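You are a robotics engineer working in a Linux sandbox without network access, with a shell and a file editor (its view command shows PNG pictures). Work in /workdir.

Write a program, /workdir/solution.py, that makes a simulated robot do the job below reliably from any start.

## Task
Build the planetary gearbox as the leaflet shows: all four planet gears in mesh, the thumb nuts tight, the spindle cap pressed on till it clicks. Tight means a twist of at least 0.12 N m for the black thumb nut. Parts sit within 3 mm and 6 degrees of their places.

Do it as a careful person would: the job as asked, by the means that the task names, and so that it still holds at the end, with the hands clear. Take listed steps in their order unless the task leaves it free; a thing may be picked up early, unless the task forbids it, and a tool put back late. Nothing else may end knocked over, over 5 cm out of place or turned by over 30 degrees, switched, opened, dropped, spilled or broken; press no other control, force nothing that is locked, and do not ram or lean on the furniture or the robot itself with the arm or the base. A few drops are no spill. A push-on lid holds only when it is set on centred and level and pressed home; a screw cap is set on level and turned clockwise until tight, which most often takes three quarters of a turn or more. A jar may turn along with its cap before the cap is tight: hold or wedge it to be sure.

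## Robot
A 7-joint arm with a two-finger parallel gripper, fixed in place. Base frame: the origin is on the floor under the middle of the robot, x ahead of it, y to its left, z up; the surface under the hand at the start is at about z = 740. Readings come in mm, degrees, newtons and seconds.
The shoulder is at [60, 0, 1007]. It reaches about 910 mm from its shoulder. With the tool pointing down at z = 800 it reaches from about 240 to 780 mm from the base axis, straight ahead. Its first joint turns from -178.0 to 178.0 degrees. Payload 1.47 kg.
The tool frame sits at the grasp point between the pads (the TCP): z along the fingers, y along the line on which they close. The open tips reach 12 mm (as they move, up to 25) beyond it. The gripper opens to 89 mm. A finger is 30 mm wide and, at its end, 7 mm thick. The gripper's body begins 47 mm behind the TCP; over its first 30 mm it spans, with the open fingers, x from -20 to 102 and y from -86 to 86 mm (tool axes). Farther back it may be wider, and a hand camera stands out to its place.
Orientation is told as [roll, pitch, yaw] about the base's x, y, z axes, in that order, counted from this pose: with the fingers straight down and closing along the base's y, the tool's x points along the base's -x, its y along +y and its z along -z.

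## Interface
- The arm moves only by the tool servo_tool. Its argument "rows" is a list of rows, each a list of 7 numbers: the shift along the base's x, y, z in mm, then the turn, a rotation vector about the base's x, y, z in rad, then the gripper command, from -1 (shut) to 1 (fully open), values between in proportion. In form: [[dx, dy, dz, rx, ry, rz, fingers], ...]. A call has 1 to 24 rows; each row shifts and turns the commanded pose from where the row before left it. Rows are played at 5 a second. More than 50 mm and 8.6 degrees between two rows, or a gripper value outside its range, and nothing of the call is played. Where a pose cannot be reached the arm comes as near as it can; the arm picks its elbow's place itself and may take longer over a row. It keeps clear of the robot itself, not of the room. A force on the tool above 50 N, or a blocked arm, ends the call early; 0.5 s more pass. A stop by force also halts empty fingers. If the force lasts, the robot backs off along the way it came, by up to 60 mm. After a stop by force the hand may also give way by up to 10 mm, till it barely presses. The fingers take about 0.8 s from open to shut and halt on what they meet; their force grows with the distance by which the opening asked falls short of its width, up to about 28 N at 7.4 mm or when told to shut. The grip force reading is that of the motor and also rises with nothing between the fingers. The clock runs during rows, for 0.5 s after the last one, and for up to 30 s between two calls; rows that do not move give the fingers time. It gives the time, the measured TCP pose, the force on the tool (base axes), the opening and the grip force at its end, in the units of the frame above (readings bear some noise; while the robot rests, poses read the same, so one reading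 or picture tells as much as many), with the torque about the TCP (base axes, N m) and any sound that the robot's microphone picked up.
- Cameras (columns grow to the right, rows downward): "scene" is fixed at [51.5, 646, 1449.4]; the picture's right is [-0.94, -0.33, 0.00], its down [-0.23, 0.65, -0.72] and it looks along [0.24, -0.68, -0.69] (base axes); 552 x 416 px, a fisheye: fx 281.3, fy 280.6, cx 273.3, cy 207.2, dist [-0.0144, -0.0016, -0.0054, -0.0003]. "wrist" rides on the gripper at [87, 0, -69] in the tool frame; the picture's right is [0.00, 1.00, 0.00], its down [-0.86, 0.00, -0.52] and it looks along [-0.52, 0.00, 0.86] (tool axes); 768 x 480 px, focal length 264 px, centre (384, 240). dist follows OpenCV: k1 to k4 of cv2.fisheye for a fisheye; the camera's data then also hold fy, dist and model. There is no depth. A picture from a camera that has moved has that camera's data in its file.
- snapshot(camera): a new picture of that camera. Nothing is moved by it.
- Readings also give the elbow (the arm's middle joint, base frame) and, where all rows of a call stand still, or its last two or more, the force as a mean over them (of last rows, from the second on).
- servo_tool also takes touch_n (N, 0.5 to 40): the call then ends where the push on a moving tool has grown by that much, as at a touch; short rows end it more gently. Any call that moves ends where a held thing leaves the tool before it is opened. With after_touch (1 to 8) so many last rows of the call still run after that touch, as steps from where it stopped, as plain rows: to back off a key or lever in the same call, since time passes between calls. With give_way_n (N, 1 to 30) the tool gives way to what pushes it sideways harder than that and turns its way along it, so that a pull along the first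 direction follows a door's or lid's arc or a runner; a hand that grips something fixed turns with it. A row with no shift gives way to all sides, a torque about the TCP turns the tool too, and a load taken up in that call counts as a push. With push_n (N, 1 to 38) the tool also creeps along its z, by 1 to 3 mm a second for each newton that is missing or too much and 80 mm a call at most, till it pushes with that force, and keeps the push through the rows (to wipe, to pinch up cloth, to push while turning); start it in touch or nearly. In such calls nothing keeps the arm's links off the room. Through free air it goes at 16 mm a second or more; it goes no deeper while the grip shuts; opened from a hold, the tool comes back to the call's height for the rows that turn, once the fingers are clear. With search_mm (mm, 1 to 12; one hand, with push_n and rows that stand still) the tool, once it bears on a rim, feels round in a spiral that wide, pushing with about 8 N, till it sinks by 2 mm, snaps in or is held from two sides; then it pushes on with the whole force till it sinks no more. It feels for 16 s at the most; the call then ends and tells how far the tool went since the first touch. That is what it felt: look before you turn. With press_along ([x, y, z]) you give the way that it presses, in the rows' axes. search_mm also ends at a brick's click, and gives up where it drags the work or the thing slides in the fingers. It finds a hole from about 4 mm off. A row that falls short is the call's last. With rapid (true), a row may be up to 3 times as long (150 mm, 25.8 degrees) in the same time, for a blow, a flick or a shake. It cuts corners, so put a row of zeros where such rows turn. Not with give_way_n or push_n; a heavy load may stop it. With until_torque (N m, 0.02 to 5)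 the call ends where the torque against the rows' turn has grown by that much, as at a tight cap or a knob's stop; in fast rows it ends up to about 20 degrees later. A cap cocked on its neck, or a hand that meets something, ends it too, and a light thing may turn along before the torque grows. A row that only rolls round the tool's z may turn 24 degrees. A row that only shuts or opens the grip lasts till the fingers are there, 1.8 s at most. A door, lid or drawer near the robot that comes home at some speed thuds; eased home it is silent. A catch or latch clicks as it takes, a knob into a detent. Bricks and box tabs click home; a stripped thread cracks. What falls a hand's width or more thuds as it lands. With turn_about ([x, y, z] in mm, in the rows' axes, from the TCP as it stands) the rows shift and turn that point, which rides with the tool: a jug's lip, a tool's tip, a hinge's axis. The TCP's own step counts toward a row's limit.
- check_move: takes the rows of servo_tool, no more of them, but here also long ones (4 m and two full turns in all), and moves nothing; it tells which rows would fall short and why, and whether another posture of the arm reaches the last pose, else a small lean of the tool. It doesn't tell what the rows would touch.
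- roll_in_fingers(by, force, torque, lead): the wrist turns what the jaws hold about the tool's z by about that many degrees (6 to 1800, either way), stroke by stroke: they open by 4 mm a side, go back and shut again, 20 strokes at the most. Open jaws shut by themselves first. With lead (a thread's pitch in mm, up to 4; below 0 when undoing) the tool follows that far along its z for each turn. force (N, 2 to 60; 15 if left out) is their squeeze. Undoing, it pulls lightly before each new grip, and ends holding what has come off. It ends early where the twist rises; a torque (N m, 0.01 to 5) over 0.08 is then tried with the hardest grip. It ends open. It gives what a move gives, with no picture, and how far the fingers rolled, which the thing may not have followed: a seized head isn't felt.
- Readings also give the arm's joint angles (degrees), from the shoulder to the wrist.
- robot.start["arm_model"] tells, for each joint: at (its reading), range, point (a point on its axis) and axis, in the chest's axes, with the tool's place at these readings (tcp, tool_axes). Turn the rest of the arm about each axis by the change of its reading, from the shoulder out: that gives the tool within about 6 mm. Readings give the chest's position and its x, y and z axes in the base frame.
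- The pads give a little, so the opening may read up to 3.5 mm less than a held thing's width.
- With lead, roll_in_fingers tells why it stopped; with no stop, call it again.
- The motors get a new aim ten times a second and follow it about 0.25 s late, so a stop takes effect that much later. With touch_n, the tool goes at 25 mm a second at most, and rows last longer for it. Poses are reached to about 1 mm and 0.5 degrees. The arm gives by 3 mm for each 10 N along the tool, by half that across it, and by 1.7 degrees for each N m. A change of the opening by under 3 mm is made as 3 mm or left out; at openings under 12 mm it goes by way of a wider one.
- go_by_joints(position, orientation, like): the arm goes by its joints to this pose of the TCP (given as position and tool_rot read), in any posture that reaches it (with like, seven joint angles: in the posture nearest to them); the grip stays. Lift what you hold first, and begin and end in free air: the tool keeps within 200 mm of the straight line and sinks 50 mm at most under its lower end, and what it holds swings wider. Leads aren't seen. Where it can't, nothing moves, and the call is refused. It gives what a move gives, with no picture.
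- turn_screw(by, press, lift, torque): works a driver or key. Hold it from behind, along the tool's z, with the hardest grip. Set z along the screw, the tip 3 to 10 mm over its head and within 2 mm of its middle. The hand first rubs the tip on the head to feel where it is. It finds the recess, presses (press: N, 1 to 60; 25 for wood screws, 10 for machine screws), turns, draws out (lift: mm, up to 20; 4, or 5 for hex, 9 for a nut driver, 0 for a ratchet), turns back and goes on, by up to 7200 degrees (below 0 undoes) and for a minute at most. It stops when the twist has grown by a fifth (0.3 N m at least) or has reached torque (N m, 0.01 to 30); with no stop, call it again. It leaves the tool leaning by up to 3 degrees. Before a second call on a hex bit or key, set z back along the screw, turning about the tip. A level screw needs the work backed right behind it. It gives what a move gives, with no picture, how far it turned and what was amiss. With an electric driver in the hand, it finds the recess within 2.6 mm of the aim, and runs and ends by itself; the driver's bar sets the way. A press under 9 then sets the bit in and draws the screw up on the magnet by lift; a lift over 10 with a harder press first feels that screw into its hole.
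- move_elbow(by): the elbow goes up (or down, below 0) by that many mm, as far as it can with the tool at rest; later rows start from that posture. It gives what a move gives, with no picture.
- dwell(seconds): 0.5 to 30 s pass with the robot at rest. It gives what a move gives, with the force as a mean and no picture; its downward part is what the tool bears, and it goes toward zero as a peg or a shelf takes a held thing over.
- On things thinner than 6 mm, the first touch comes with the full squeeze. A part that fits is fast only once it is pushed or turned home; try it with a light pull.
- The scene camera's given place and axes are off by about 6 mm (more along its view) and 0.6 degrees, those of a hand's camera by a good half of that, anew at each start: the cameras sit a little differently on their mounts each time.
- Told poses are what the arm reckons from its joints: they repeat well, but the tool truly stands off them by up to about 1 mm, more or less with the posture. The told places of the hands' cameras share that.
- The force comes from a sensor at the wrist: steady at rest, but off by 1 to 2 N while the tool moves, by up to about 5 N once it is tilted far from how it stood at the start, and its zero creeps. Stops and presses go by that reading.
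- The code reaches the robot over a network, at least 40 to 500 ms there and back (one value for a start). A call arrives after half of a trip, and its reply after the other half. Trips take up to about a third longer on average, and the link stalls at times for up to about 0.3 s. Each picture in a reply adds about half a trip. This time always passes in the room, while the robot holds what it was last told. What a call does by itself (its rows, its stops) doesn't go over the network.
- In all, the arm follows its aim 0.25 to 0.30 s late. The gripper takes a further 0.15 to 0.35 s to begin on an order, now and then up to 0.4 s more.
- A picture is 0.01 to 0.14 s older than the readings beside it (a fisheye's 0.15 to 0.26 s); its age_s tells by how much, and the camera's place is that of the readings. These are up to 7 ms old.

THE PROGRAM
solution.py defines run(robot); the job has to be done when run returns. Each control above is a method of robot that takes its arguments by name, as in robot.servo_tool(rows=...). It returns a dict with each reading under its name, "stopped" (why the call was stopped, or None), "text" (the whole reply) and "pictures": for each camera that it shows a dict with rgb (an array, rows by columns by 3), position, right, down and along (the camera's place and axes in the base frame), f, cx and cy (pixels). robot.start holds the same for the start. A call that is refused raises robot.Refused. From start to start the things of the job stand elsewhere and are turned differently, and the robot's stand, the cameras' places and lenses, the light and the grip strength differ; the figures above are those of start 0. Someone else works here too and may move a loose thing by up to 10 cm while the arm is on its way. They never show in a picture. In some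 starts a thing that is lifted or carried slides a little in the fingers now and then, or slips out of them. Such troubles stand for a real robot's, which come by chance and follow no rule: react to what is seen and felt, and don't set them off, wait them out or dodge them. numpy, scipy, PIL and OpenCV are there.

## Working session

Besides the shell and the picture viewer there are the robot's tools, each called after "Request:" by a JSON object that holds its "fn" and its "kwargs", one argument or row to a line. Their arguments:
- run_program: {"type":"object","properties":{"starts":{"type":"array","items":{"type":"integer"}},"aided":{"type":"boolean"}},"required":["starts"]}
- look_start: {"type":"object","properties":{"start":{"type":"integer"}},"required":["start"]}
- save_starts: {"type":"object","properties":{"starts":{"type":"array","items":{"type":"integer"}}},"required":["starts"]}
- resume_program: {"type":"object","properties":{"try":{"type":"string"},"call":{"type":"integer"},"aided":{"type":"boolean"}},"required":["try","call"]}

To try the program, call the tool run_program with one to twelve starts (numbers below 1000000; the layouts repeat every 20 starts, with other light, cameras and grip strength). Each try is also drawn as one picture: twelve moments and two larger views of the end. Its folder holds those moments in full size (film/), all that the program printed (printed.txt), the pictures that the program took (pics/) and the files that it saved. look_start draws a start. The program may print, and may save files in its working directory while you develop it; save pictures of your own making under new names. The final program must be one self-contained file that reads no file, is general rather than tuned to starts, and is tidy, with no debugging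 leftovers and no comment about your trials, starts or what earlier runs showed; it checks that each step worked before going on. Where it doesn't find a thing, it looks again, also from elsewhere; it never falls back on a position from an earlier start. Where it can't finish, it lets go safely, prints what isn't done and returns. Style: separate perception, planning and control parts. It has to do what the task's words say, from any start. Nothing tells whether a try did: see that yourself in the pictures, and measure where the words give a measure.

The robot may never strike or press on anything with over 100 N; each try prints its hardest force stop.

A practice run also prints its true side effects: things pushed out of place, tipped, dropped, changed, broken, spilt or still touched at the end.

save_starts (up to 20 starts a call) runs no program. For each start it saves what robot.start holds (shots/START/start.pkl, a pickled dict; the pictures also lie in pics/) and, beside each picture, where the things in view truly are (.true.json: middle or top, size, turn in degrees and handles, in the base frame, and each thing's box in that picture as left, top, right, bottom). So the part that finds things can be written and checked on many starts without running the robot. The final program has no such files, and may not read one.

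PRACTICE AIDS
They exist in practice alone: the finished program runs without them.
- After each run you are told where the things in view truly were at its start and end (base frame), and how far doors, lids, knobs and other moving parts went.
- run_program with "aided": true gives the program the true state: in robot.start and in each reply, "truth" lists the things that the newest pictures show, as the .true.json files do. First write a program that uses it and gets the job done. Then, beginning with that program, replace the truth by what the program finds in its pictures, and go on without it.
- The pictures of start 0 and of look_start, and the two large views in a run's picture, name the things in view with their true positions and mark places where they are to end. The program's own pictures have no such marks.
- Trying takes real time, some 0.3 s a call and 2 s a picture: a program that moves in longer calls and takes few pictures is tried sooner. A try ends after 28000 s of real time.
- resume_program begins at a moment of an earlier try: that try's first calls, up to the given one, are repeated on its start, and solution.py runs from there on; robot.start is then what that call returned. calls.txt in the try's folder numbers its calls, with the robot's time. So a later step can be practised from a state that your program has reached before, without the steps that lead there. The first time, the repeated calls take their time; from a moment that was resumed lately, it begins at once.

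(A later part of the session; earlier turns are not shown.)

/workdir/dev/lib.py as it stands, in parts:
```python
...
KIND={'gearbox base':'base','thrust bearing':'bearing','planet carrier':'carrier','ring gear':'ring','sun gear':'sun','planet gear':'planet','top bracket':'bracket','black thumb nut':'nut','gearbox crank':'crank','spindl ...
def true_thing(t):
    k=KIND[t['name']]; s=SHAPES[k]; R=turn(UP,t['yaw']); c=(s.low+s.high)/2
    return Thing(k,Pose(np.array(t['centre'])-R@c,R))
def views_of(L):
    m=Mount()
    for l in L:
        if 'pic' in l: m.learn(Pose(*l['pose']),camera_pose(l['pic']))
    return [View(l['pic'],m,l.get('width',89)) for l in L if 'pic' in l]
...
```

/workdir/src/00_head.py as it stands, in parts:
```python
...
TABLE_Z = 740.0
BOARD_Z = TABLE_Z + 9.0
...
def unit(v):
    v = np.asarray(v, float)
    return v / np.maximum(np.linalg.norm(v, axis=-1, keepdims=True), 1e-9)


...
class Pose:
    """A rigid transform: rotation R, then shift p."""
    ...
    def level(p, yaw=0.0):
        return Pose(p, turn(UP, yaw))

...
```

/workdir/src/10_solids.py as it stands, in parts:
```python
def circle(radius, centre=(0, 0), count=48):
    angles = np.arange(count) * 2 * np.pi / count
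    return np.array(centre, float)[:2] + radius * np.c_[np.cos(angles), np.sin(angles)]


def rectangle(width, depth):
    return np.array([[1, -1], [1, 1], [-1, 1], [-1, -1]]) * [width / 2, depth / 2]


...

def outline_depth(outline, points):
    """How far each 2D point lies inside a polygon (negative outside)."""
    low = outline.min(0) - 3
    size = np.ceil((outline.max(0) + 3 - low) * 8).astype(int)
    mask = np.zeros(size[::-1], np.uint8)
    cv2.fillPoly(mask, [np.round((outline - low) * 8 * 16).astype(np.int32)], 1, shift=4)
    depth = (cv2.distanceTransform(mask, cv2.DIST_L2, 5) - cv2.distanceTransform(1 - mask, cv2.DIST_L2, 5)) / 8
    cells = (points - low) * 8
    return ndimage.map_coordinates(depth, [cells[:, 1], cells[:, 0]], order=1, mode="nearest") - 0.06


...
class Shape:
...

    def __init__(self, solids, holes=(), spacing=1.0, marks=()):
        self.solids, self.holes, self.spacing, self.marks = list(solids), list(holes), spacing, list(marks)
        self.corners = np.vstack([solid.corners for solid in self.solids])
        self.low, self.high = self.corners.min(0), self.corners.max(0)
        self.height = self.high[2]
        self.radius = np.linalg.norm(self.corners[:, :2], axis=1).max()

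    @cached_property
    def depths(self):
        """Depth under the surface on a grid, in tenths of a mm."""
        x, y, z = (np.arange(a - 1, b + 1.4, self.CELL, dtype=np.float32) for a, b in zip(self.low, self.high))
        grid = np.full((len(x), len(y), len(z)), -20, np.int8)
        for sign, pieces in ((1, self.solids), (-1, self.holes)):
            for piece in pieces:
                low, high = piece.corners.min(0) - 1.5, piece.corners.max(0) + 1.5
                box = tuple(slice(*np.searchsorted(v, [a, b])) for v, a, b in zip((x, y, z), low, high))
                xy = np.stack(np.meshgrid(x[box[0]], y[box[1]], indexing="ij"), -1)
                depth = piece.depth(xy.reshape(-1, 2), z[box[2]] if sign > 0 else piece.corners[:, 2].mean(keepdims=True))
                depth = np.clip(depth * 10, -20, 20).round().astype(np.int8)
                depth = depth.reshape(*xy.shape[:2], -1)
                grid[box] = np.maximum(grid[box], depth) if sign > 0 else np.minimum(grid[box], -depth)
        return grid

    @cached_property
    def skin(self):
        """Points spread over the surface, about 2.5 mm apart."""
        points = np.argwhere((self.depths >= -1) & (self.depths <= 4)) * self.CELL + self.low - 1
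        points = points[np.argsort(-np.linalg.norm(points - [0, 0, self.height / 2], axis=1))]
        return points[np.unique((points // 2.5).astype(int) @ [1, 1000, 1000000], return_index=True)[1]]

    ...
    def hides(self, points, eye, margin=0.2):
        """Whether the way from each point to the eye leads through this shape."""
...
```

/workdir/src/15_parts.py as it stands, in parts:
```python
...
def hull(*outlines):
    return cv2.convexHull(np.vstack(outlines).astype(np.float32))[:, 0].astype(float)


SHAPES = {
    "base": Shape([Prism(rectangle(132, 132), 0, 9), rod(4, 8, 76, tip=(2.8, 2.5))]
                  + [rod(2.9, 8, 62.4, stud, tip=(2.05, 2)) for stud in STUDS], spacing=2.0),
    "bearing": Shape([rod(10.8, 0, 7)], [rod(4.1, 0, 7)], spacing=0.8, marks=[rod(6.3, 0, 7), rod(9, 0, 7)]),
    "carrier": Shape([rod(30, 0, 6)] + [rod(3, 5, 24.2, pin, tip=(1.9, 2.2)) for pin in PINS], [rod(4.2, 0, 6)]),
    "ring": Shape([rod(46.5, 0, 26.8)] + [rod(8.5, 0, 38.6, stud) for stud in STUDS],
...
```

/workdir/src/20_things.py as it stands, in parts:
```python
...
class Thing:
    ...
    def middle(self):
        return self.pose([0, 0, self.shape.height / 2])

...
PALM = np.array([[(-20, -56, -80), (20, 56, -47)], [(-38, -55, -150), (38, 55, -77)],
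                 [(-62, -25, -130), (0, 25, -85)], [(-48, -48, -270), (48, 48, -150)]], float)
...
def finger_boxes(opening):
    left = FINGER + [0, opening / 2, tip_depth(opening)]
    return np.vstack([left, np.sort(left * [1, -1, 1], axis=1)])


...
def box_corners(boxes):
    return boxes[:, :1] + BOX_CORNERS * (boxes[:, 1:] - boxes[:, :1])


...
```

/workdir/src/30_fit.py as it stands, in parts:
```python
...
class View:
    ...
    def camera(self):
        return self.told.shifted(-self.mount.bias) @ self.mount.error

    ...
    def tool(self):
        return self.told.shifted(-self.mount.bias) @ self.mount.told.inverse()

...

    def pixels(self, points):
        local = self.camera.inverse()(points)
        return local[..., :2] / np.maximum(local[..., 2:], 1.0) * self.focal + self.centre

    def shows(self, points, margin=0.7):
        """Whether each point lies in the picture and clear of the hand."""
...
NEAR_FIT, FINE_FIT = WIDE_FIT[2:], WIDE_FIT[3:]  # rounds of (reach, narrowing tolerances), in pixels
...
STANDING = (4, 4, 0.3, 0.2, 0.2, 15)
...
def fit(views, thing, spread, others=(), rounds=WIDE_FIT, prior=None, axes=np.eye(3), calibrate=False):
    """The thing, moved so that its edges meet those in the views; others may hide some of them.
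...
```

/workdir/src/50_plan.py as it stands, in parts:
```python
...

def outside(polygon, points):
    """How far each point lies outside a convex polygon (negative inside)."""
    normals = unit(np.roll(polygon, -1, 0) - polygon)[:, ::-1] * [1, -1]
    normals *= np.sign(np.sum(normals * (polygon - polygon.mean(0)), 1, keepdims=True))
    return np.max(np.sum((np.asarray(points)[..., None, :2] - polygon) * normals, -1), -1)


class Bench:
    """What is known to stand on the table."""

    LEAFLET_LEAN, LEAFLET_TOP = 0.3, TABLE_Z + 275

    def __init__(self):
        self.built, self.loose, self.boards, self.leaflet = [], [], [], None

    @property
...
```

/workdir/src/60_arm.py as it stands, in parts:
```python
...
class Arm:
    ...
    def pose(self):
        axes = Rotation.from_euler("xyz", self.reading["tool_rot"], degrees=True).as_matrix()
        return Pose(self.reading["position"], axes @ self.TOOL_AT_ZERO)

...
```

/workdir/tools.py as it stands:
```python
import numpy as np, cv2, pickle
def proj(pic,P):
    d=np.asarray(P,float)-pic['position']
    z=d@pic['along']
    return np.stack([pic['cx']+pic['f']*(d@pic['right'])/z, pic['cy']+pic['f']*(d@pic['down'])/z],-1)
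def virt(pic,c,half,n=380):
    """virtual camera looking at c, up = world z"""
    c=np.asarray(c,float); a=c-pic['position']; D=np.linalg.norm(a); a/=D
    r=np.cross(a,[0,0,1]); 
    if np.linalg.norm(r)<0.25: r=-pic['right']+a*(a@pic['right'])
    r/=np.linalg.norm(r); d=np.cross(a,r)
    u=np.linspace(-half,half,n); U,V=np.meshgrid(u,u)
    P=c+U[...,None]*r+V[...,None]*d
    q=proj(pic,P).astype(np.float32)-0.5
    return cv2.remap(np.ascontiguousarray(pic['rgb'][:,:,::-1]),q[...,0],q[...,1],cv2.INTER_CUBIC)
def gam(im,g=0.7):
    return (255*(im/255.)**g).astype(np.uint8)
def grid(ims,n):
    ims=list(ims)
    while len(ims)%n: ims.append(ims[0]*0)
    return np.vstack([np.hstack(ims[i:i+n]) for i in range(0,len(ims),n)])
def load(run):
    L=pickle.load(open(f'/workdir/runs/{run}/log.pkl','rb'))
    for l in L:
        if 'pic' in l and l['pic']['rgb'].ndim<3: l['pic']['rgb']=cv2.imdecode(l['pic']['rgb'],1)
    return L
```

```bash
cd /workdir
cat >> dev/lib.py <<'E'
S9=[0,1,2,6,7,8,10,13,15,16,17,19]
def data(s,run='009'):
    """log, calibrated views, truth dicts"""
    L=load(f'{run}_start{s}'); V=views_of(L); th={}
    for l in L:
        for t in l['truth']: th[(t['name'],tuple(t['centre']))]=t
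    T=list(th.values()); b=true_thing([t for t in T if t['name']=='gearbox base'][0])
    r=fit(V[3:6],b,STANDING,calibrate=True); r=fit(V[3:6],r,STANDING,calibrate=True,rounds=NEAR_FIT,prior=b.pose)
    return L,V,T
def poly(t): return Pose.level(t['centre'],t['yaw'])(np.c_[rectangle(*t['size'][:2]),np.zeros(4)])[:,:2]
E
cat > tmp/t4.py <<'E'
exec(open('/workdir/dev/lib.py').read())
D={}
for s in S9:
    L,V,T=data(s); boards=[poly(t) for t in T if 'board' in t['name']]; things=[true_thing(t) for t in T if t['name'] in KIND]
    rng=np.random.default_rng(0); row=[]
    for i,v in enumerate(V):
        im=cv2.GaussianBlur(v.rgb.astype(np.float32),(0,0),0.8)+4
        def samp(P,occ=()):
            k=v.shows(P,3)
            for o in occ: k&=~o.hides(P,v.camera.p)
            u=np.round(v.pixels(P[k])).astype(int); c=im[u[:,1],u[:,0]]; return np.c_[np.log(c[:,0]/c[:,1]),np.log(c[:,2]/c[:,1]),np.log(c[:,1])]
        P=np.c_[rng.uniform(-50,900,6000),rng.uniform(-500,800,6000),np.full(6000,749.)]
        far=np.min([np.linalg.norm(P[:,:2]-t.middle[:2],axis=1)-t.shape.radius for t in things],0)>14
        o=np.min([outside(b,P) for b in boards],0); B=samp(P[far&(o<-5)])
        if len(B)<20: continue
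        ref=np.median(B,0); row.append(ref); g='survey' if i<3 else 'close'
        D.setdefault(('board',g),[]).append(B-ref); D.setdefault(('table',g),[]).append(samp(P[far&(o>8)&(o<25)]-[0,0,9])-ref)
        if i<3: D.setdefault(('floor',g),[]).append(samp(np.c_[rng.uniform(150,600,200),rng.uniform(-500,500,200),np.zeros(200)])-ref)
        for t,tt in zip(things,[t for t in T if t['name'] in KIND]):
            if tt['tilt']>1 or (i>=3 and np.linalg.norm(t.middle-v.camera.p)>260): continue
            q=t.shape.skin[rng.choice(len(t.shape.skin),150)]; q=q[q[:,2]>min(t.shape.height,8)-1.5]
            if t.kind=='crank': q=q[q[:,0]<18]
            if t.kind=='bearing': q=np.c_[circle(7.6),np.full(48,7.)]
            if t.kind=='base': q=q[q[:,2]<10]
            c=t.pose(q); k=~t.hides(c,v.camera.p)
            for d in np.r_[np.eye(3)[:2],-np.eye(3)[:2]]: k&=t.hides(c+d*(1.5 if i>2 else 2.5)-6*unit(v.camera.p-c),v.camera.p)
            D.setdefault((t.kind,g),[]).append(samp(c[k])-ref)
    row=np.array(row); print(s,np.median(row,0),row.std(0),'table',np.median(np.vstack(D[('table','close')][-20:]),0),'bracket',np.median(np.vstack(D[('bracket','close')][-3:]),0))
for k in sorted(D):
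    A=np.vstack(D[k]); c=A[:,:2]+[0.22,-0.29]; hue=np.degrees(np.arctan2(c[:,1],c[:,0])); sat=np.linalg.norm(c,axis=1); q=[3,15,50,85,97]
    print(f'{k[0]:8}{k[1][0]}','r',np.percentile(c[:,0],q),'b',np.percentile(c[:,1],q),'v',np.percentile(A[:,2],q),'h',np.percentile(hue,[3,50,97]).round() if np.median(sat)>.2 else '')
pickle.dump(D,open('tmp/col.pkl','wb'))
E
python tmp/t4.py | sed 's/  */ /g'
```

```text
0 [ 0.21 -0.32 5.16] [0.01 0.01 0.08] table [-0.23 0.31 -0.22] bracket [-0.17 0.29 -0.16]
1 [ 0.21 -0.3 5.26] [0.01 0.02 0.09] table [-0.22 0.31 -0.2 ] bracket [-0.17 0.29 -0.18]
2 [ 0.2 -0.27 5.14] [0.01 0.02 0.07] table [-0.22 0.31 -0.17] bracket [-0.17 0.29 -0.23]
6 [ 0.21 -0.32 5.21] [0.01 0.02 0.1 ] table [-0.22 0.31 -0.16] bracket [-0.17 0.3 -0.18]
7 [ 0.2 -0.31 5.09] [0.01 0.02 0.07] table [-0.23 0.33 -0.21] bracket [-0.18 0.3 -0.13]
8 [ 0.23 -0.31 5. ] [0.01 0.02 0.09] table [-0.23 0.33 -0.22] bracket [-0.19 0.31 -0.07]
10 [ 0.21 -0.33 5.1 ] [0. 0.01 0.07] table [-0.23 0.32 -0.19] bracket [-0.17 0.29 -0.18]
13 [ 0.26 -0.39 4.86] [0.01 0.02 0.09] table [-0.23 0.34 -0.23] bracket [-0.17 0.28 -0.31]
15 [ 0.22 -0.34 5.08] [0.01 0.02 0.09] table [-0.23 0.33 -0.16] bracket [-0.18 0.31 -0.09]
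16 [ 0.15 -0.24 5.34] [0.02 0.01 0.06] table [-0.2 0.29 -0.18] bracket [-0.15 0.26 -0.24]
17 [ 0.21 -0.3 5.19] [0.01 0.02 0.08] table [-0.23 0.32 -0.2 ] bracket [-0.18 0.3 -0.14]
19 [ 0.25 -0.33 5.16] [0.01 0.02 0.08] table [-0.22 0.32 -0.21] bracket [-0.18 0.31 -0.41]
base c r [0. 0.02 0.03 0.05 0.07] b [-0.01 0.01 0.04 0.07 0.09] v [-1.36 -1.08 -0.82 -0.59 -0.36] h 
base s r [0.01 0.02 0.03 0.05 0.07] b [-0.01 0. 0.03 0.05 0.07] v [-1.12 -0.91 -0.72 -0.55 -0.36] h 
bearing c r [0.19 0.39 0.69 0.91 1.03] b [-0.07 -0.05 -0.03 -0.01 0. ] v [-1.13 -1.03 -0.84 -0.49 -0.21] h [-9. -3. 1.]
bearing s r [0.1 0.14 0.22 0.29 0.49] b [-0.21 -0.09 -0.05 -0.02 0.01] v [-0.65 -0.44 -0.26 -0.03 0.12] h [-38. -12. 4.]
board c r [0.17 0.2 0.22 0.24 0.26] b [-0.35 -0.32 -0.29 -0.26 -0.24] v [-0.41 -0.13 0. 0.08 0.18] h [-56. -53. -49.]
board s r [0.19 0.21 0.22 0.23 0.25] b [-0.34 -0.31 -0.29 -0.27 -0.25] v [-0.15 -0.07 0. 0.06 0.11] h [-56. -53. -49.]
bracket c r [0.03 0.04 0.05 0.08 0.16] b [-0.14 -0.04 -0.01 0.01 0.03] v [-1.01 -0.45 -0.13 -0.03 0.04] h 
bracket s r [0.04 0.04 0.06 0.11 0.21] b [-0.25 -0.08 -0.02 0. 0.02] v [-1.03 -0.56 -0.17 -0.09 -0.03] h 
cap c r [-0.69 -0.63 -0.48 -0.32 -0.14] b [-0.73 -0.68 -0.61 -0.51 -0.41] v [-1.26 -0.94 -0.52 -0.25 -0.09] h [-138. -132. -103.]
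cap s r [-0.58 -0.52 -0.41 -0.08 0.17] b [-0.81 -0.72 -0.58 -0.42 -0.32] v [-1.37 -0.95 -0.5 -0.21 -0.12] h [-136. -124. -58.]
carrier c r [0.05 0.06 0.08 0.15 0.21] b [-0.25 -0.15 -0.06 -0.03 -0.02] v [-0.45 -0.34 -0.14 0.06 0.21] h 
carrier s r [0.04 0.05 0.07 0.12 0.16] b [-0.17 -0.1 -0.05 -0.03 -0.02] v [-0.31 -0.21 0.07 0.24 0.31] h 
crank c r [0.62 0.79 0.93 1.1 1.21] b [-0.41 -0.16 -0.07 -0.04 -0.03] v [-1.66 -1.28 -0.79 -0.55 -0.33] h [-22. -5. -2.]
crank s r [0.46 0.73 0.92 1.15 1.3 ] b [-0.51 -0.29 -0.12 -0.08 -0.05] v [-2.06 -1.52 -0.99 -0.66 -0.47] h [-32. -7. -4.]
floor s r [-0.02 -0.01 0.2 0.26 0.33] b [-0.34 -0.27 -0.16 0.03 0.06] v [-1.51 -1.11 -0.36 -0.05 0.09] h [-53. -37. 121.]
nut c r [0.03 0.05 0.09 0.27 0.33] b [-0.45 -0.33 -0.01 0.03 0.07] v [-2.29 -2.02 -1.59 -1.1 -0.76] h 
nut s r [0.04 0.06 0.15 0.29 0.36] b [-0.49 -0.35 -0.09 0.01 0.05] v [-2.3 -2.05 -1.49 -0.79 -0.3 ] h 
planet c r [0.65 0.75 0.88 1.04 1.17] b [-1.46 -1.24 -0.82 -0.55 -0.4 ] v [-1.96 -1.51 -1.04 -0.62 -0.39] h [-54. -43. -29.]
planet s r [0.31 0.64 0.82 0.99 1.11] b [-1.3 -1.02 -0.67 -0.41 -0.23] v [-1.89 -1.33 -0.85 -0.58 -0.22] h [-52. -40. -25.]
ring c r [-0.63 -0.46 -0.24 -0.02 0.13] b [0.11 0.35 0.52 0.69 0.83] v [-2.17 -1.78 -1.26 -0.74 -0.4 ] h [ 45. 115. 130.]
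ring s r [-0.5 -0.35 -0.19 -0.05 0.07] b [0.09 0.35 0.44 0.59 0.67] v [-1.84 -1.71 -1.2 -0.62 -0.38] h [ 74. 113. 127.]
sun c r [0.21 0.26 0.32 0.35 0.37] b [-2.02 -1.7 -1.45 -1.11 -0.92] v [-1.06 -0.73 -0.41 -0.21 0.09] h [-80. -78. -73.]
sun s r [0.2 0.26 0.29 0.33 0.38] b [-1.72 -1.5 -1.18 -0.9 -0.55] v [-1.09 -0.65 -0.4 -0.25 -0.09] h [-79. -76. -66.]
table c r [-0.03 -0.02 -0. 0.03 0.23] b [-0.31 -0.01 0.03 0.05 0.07] v [-0.72 -0.41 -0.2 -0.04 0.09] h 
table s r [-0.02 -0.01 -0. 0.04 0.21] b [-0.26 -0.01 0.02 0.04 0.06] v [-0.39 -0.3 -0.2 -0.1 0. ] h 
```

```bash
cd /workdir && cat > src/40_detect.py <<'E'


# =============================================================================
# Perception: finding things by colour and outline
# =============================================================================

PAINT = {"base": "slate", "bearing": "red", "carrier": "pale", "ring": "blue", "sun": "yellow", "planet": "orange",
         "bracket": "pale", "nut": "black", "crank": "red", "cap": "green"}


def over(value, limit, width):
    """A soft step from 0 to 1."""
    return np.clip((value - limit) / width + 0.5, 0, 1)


def log_colour(rgb):
    """Red and blue against green, and brightness."""
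    logs = np.log(np.asarray(rgb, np.float32) + 4)
    return np.stack([logs[..., 0] - logs[..., 1], logs[..., 2] - logs[..., 1], logs[..., 1]], -1)


def paint_share(colour, paint):
    """How surely each colour, measured against the table's, is that paint."""
    red, blue, light = np.moveaxis(colour, -1, 0)
    warmth = red - blue
    return {
        "table": lambda: over(-np.abs(warmth), -0.06, 0.05) * over(-np.abs(red), -0.1, 0.05) * over(light, -0.5, 0.2),
        "wood": lambda: (over(warmth, 0.36, 0.1) * over(-warmth, -0.85, 0.1) * over(light, -0.35, 0.2)
                         * over(-np.abs(red - 0.415 * warmth), -0.045, 0.03)),
        "pale": lambda: over(warmth, 0.05, 0.04) * over(-warmth, -0.34, 0.1) * over(light, -0.4, 0.2),
        "slate": lambda: over(-np.abs(warmth), -0.2, 0.1) * over(-light, 0.3, 0.15),
        "black": lambda: over(-light, 0.55, 0.4) * over(-red, -0.45, 0.15) * over(red, -0.1, 0.1) * over(blue, -0.7, 0.2)
                         * over(-blue, -0.15, 0.1),
        "blue": lambda: over(blue, 0.17, 0.12),
        "green": lambda: over(-red, 0.08, 0.12) * over(-blue, 0.22, 0.15),
        "yellow": lambda: over(-blue, 0.7, 0.25) * over(red, 0.05, 0.1) * over(-red, -0.48, 0.1),
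        "orange": lambda: over(red, 0.5, 0.15) * over(-blue - 0.4 * red, 0, 0.12),
        "red": lambda: over(red, 0.22, 0.15) * over(blue + 0.4 * red, 0, 0.1),
    }[paint]()


def painted_points(kind):
    """The points of a part's surface that bear its paint."""
    points = SHAPES[kind].skin
    if kind == "bearing":
        return np.c_[circle(7.6), np.full(48, 7.0)]
    return points[points[:, 2] < {"base": 10, "crank": 8.5}.get(kind, np.inf)]


def blot(pixels, size, gap):
    """A mask that covers the pixels and the gaps between them."""
    mask = np.zeros((size, size), np.uint8)
    columns, rows = np.clip(np.round(pixels).astype(int), 0, size - 1).T
    mask[rows, columns] = 1
    return cv2.morphologyEx(mask, cv2.MORPH_CLOSE, np.ones((gap, gap), np.uint8)).astype(np.float32)


def disc(diameter):
    return cv2.getStructuringElement(cv2.MORPH_ELLIPSE, (int(diameter) | 1,) * 2)


class Chart:
    """Pictures laid flat on a square of the table."""

    def __init__(self, views, centre, reach, cell, table_colour=None):
        self.views, self.cell, self.corner = views, cell, np.asarray(centre[:2], float) - reach
        steps = np.arange(0, 2 * reach + cell / 2, cell)
        self.grid = self.corner + np.stack(np.meshgrid(steps, steps), -1)
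        self.layers = {}
        self.table_colour = self.commonest_grey() if table_colour is None else table_colour

    def layer(self, height):
        """Each view's colours on a level plane, and how well it sees them."""
        if height not in self.layers:
            points = np.dstack([self.grid, np.full(self.grid.shape[:2], height)])
            colours, weights = [], []
            for view in self.views:
                pixels = view.pixels(points).astype(np.float32)
                colours.append(log_colour(cv2.remap(view.smooth, pixels, None, cv2.INTER_LINEAR)))
                rays = view.camera.p - points
                sharpness = rays[..., 2] / np.linalg.norm(rays, axis=2) ** 3
                weights.append(cv2.remap(view.unmasked, pixels, None, cv2.INTER_NEAREST) * sharpness)
            self.layers[height] = np.array(colours), np.array(weights, np.float32)
        return self.layers[height]

    def commonest_grey(self):
        colours, weights = self.layer(TABLE_Z)
        samples = colours[weights > 0.25 * weights.max()]
        samples = samples[(np.abs(samples[:, :2]).max(1) < 0.15) & (samples[:, 2] > 4)]
        middle = np.median(samples, 0)
        for window in (0.08, 0.05, 0.04, 0.04):
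            middle = np.median(samples[np.abs(samples - middle)[:, :2].max(1) < window], 0)
        return middle

    def share(self, paint, height):
        colours, weights = self.layer(height)
        return (paint_share(colours - self.table_colour, paint) * weights).sum(0) / (weights.sum(0) + 1e-9)

    def patches(self, mask):
        """The outlines of a mask's patches, the largest first."""
        outlines = cv2.findContours(mask.astype(np.uint8), cv2.RETR_EXTERNAL, cv2.CHAIN_APPROX_SIMPLE)[0]
        return [(self.corner + o[:, 0] * self.cell).astype(np.float32) for o in sorted(outlines, key=cv2.contourArea)[::-1]]

    def boards(self):
        wood = (cv2.blur(self.share("wood", BOARD_Z), (3, 3)) > 0.5).astype(np.uint8)
        found = []
        for patch in self.patches(cv2.morphologyEx(wood, cv2.MORPH_OPEN, disc(10 / self.cell))):
            middle, size, angle = cv2.minAreaRect(patch)
            if 150 < min(size) and max(size) < 350 and cv2.contourArea(patch) > 0.6 * np.prod(size):
                found.append(cv2.boxPoints((middle, np.add(size, self.cell), angle)).astype(float))
        return found

    def leaflet(self, boards):
        """The outline of what the leaflet covers in every view, or None."""
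        colours, weights = self.layer(TABLE_Z)
        colours, seen = colours - self.table_colour, weights > 0
        bare = (paint_share(colours, "table") * seen).max(0)
        covered = (cv2.blur(bare, (5, 5)) < 0.5) & seen.any(0) & (self.beside(boards) > 10)
        paper = cv2.morphologyEx((covered & (self.share("pale", TABLE_Z) > 0.6)).astype(np.uint8), cv2.MORPH_OPEN, disc(3))
        paper = cv2.morphologyEx(cv2.morphologyEx(paper, cv2.MORPH_CLOSE, disc(60 / self.cell)) * covered.astype(np.uint8),
                                 cv2.MORPH_OPEN, disc(70 / self.cell))
        middle = np.mean(boards, (0, 1))
        behind = [patch for patch in self.patches(paper) if (patch.mean(0) - middle) @ middle > 0]
        return hull(behind[0]) if behind else None

    def beside(self, boards):
        return np.min([outside(board, self.grid) for board in boards], 0)

    def sightings(self, kind, allowed=True):
        """(score, place) of patches that have a part's paint and outline and lie on a board or the table."""
        points = painted_points(kind)
        height = BOARD_Z + {"base": 0, "bearing": 14, "ring": 22, "sun": 14}.get(kind, 7)
        paint = self.share(PAINT[kind], height)
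        bare = np.minimum(self.share("table", height) + self.share("wood", height), 1)
        half = int((SHAPES[kind].radius + 20) / self.cell)
        score = 0
        for yaw in range(0, {"base": 90, "bracket": 120, "crank": 360}.get(kind, 1), 10):
            inside = blot(Pose.level((0, 0, 0), yaw)(points)[:, :2] / self.cell + half, 2 * half + 1, 3)
            around = cv2.dilate(inside, disc(32 / self.cell)) - cv2.dilate(inside, disc(10 / self.cell))
            fill, spill, free = (cv2.filter2D(image, -1, mask / mask.sum())
                                 for image, mask in ((paint, inside), (paint, around), (bare, around)))
            score = np.maximum(score, np.maximum(fill - spill, 0) * np.minimum(1.5 * free, 1))
        score = score * allowed
        peaks = (score > 0.1) & (score == ndimage.maximum_filter(score, int(2 * SHAPES[kind].radius / self.cell)))
        return sorted(((score[i, j], self.grid[i, j]) for i, j in np.argwhere(peaks)), key=lambda s: -s[0])
E
python - <<'E'
p='/workdir/src/30_fit.py'; s=open(p).read()
s=s.replace('''    def pixels(self, points):''','''    @cached_property
    def unmasked(self):
        """1 where the hand does not cover the picture."""
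        mask = np.ones(self.rgb.shape[:2], np.float32)
        boxes = np.vstack([finger_boxes(self.opening), PALM[:1]]) + [[-1], [1]]
        for corners in self.pixels(self.tool(box_corners(boxes))):
            cv2.fillConvexPoly(mask, hull(np.clip(corners, -5000, 5000)).astype(np.int32), 0)
        return mask

    def pixels(self, points):''')
open(p,'w').write(s)
p='/workdir/src/50_plan.py'; s=open(p).read()
a=s.index('def outside('); b=s.index('class Bench'); f=s[a:b]; open(p,'w').write(s[:a]+s[b:])
p='/workdir/src/10_solids.py'; s=open(p).read(); s=s.replace('def outline_depth(',f+'def outline_depth('); open(p,'w').write(s)
E
cat > tmp/t5.py <<'E'
exec(open('/workdir/dev/lib.py').read())
ims=[]; N=dict(planet=4,nut=3)
for s in S9:
    L,V,T=data(s); t0=time.time(); C=Chart(V[:3],(430,0),800,2.0); B=C.boards(); lf=C.leaflet(B) if B else None
    tb=[poly(t) for t in T if 'board' in t['name']]; tl=poly([t for t in T if 'leaf' in t['name']][0])
    err=[min(np.abs(outside(p,b)).max() for b in B).round(1) for p in tb] if B else None
    zone=(C.beside(B)<130)&(outside(lf,C.grid)>0); out=[]
    for name,k in KIND.items():
        S=C.sightings(k,zone); tt=[true_thing(t) for t in T if t['name']==name]; ok=[min(np.linalg.norm(p-t.middle[:2]) for t in tt)<18 for _,p in S]
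        good=[sc for (sc,_),o in zip(S,ok) if o]; bad=[sc for (sc,_),o in zip(S,ok) if not o]
        out.append(f"{k[:4]} {min(good,default=0):.2f}/{max(bad,default=0):.2f}"+('!' if len(good)<len(tt) or min(good)<max(bad,default=0) else ''))
    print(s,len(B),err,' '.join(out),round(time.time()-t0,1))
    col,w=C.layer(TABLE_Z); im=((np.exp(np.stack([col[...,1]+col[...,2],col[...,2],col[...,0]+col[...,2]],-1))*w[...,None]).sum(0)/(w.sum(0)[...,None]+1e-12)).clip(0,255).astype(np.uint8).copy()
    for p,c in [(b,(0,0,255)) for b in B]+[(lf,(255,0,0)),(tl,(0,255,0))]: cv2.polylines(im,[((p-C.corner)/2).astype(np.int32)],True,c,2)
    ims.append(cv2.resize(im[100:,150:700],None,fx=.45,fy=.45,interpolation=cv2.INTER_AREA))
cv2.imwrite('tmp/a.png',grid(ims,6))
E
python tmp/t5.py
```

```text
0 2 [np.float64(3.0), np.float64(2.6)] base 0.85/0.17 bear 0.49/0.37 carr 0.91/0.30 ring 0.62/0.00 sun 0.82/0.00 plan 0.77/0.12 brac 0.84/0.31 nut 0.39/0.38 cran 0.73/0.11 cap 0.77/0.00 7.8Traceback (most recent call last):
  File "/workdir/tmp/t5.py", line 5, in <module>
    tb=[poly(t) for t in T if 'board' in t['name']]; tl=poly([t for t in T if 'leaf' in t['name']][0])
                                                             ~~~~~~~~~~~~~~~~~~~~~~~~~~~~~~~~~~~~~^^^
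IndexError: list index out of range
```

View /workdir/tmp/a.png

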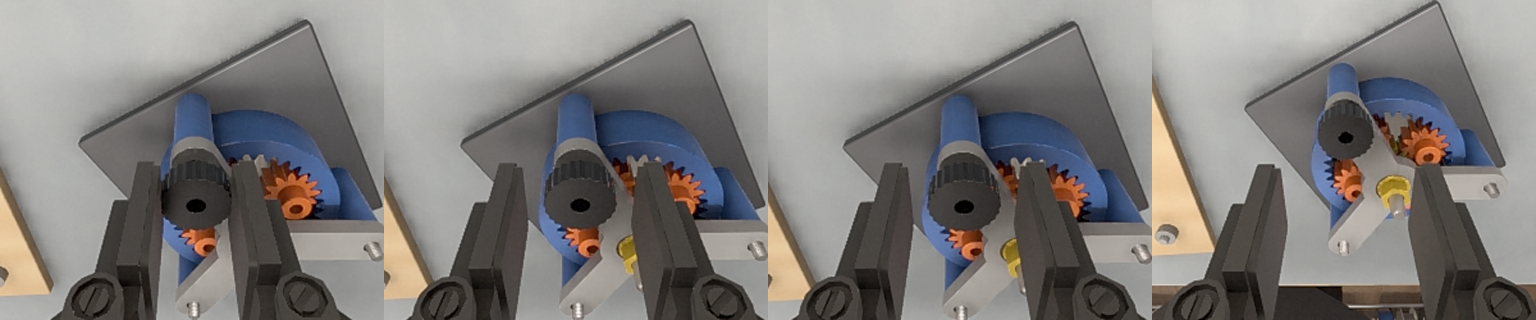

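```bash
cd /workdir; ls; wc -l src/*.py dev/*.py
```

```text
build.py
dev
pics
runs
shots
solution.py
src
start0
tmp
tools.py
  111 src/00_head.py
  181 src/10_solids.py
   39 src/15_parts.py
   72 src/20_things.py
  152 src/30_fit.py
  145 src/40_detect.py
  281 src/50_plan.py
   78 src/60_arm.py
   89 dev/ba.py
   69 dev/collect.py
   88 dev/exp1.py
  106 dev/exp2.py
  101 dev/exp3.py
   91 dev/exp4.py
   35 dev/lib.py
   40 dev/shapefit.py
   36 dev/trace.py
 1714 total
```

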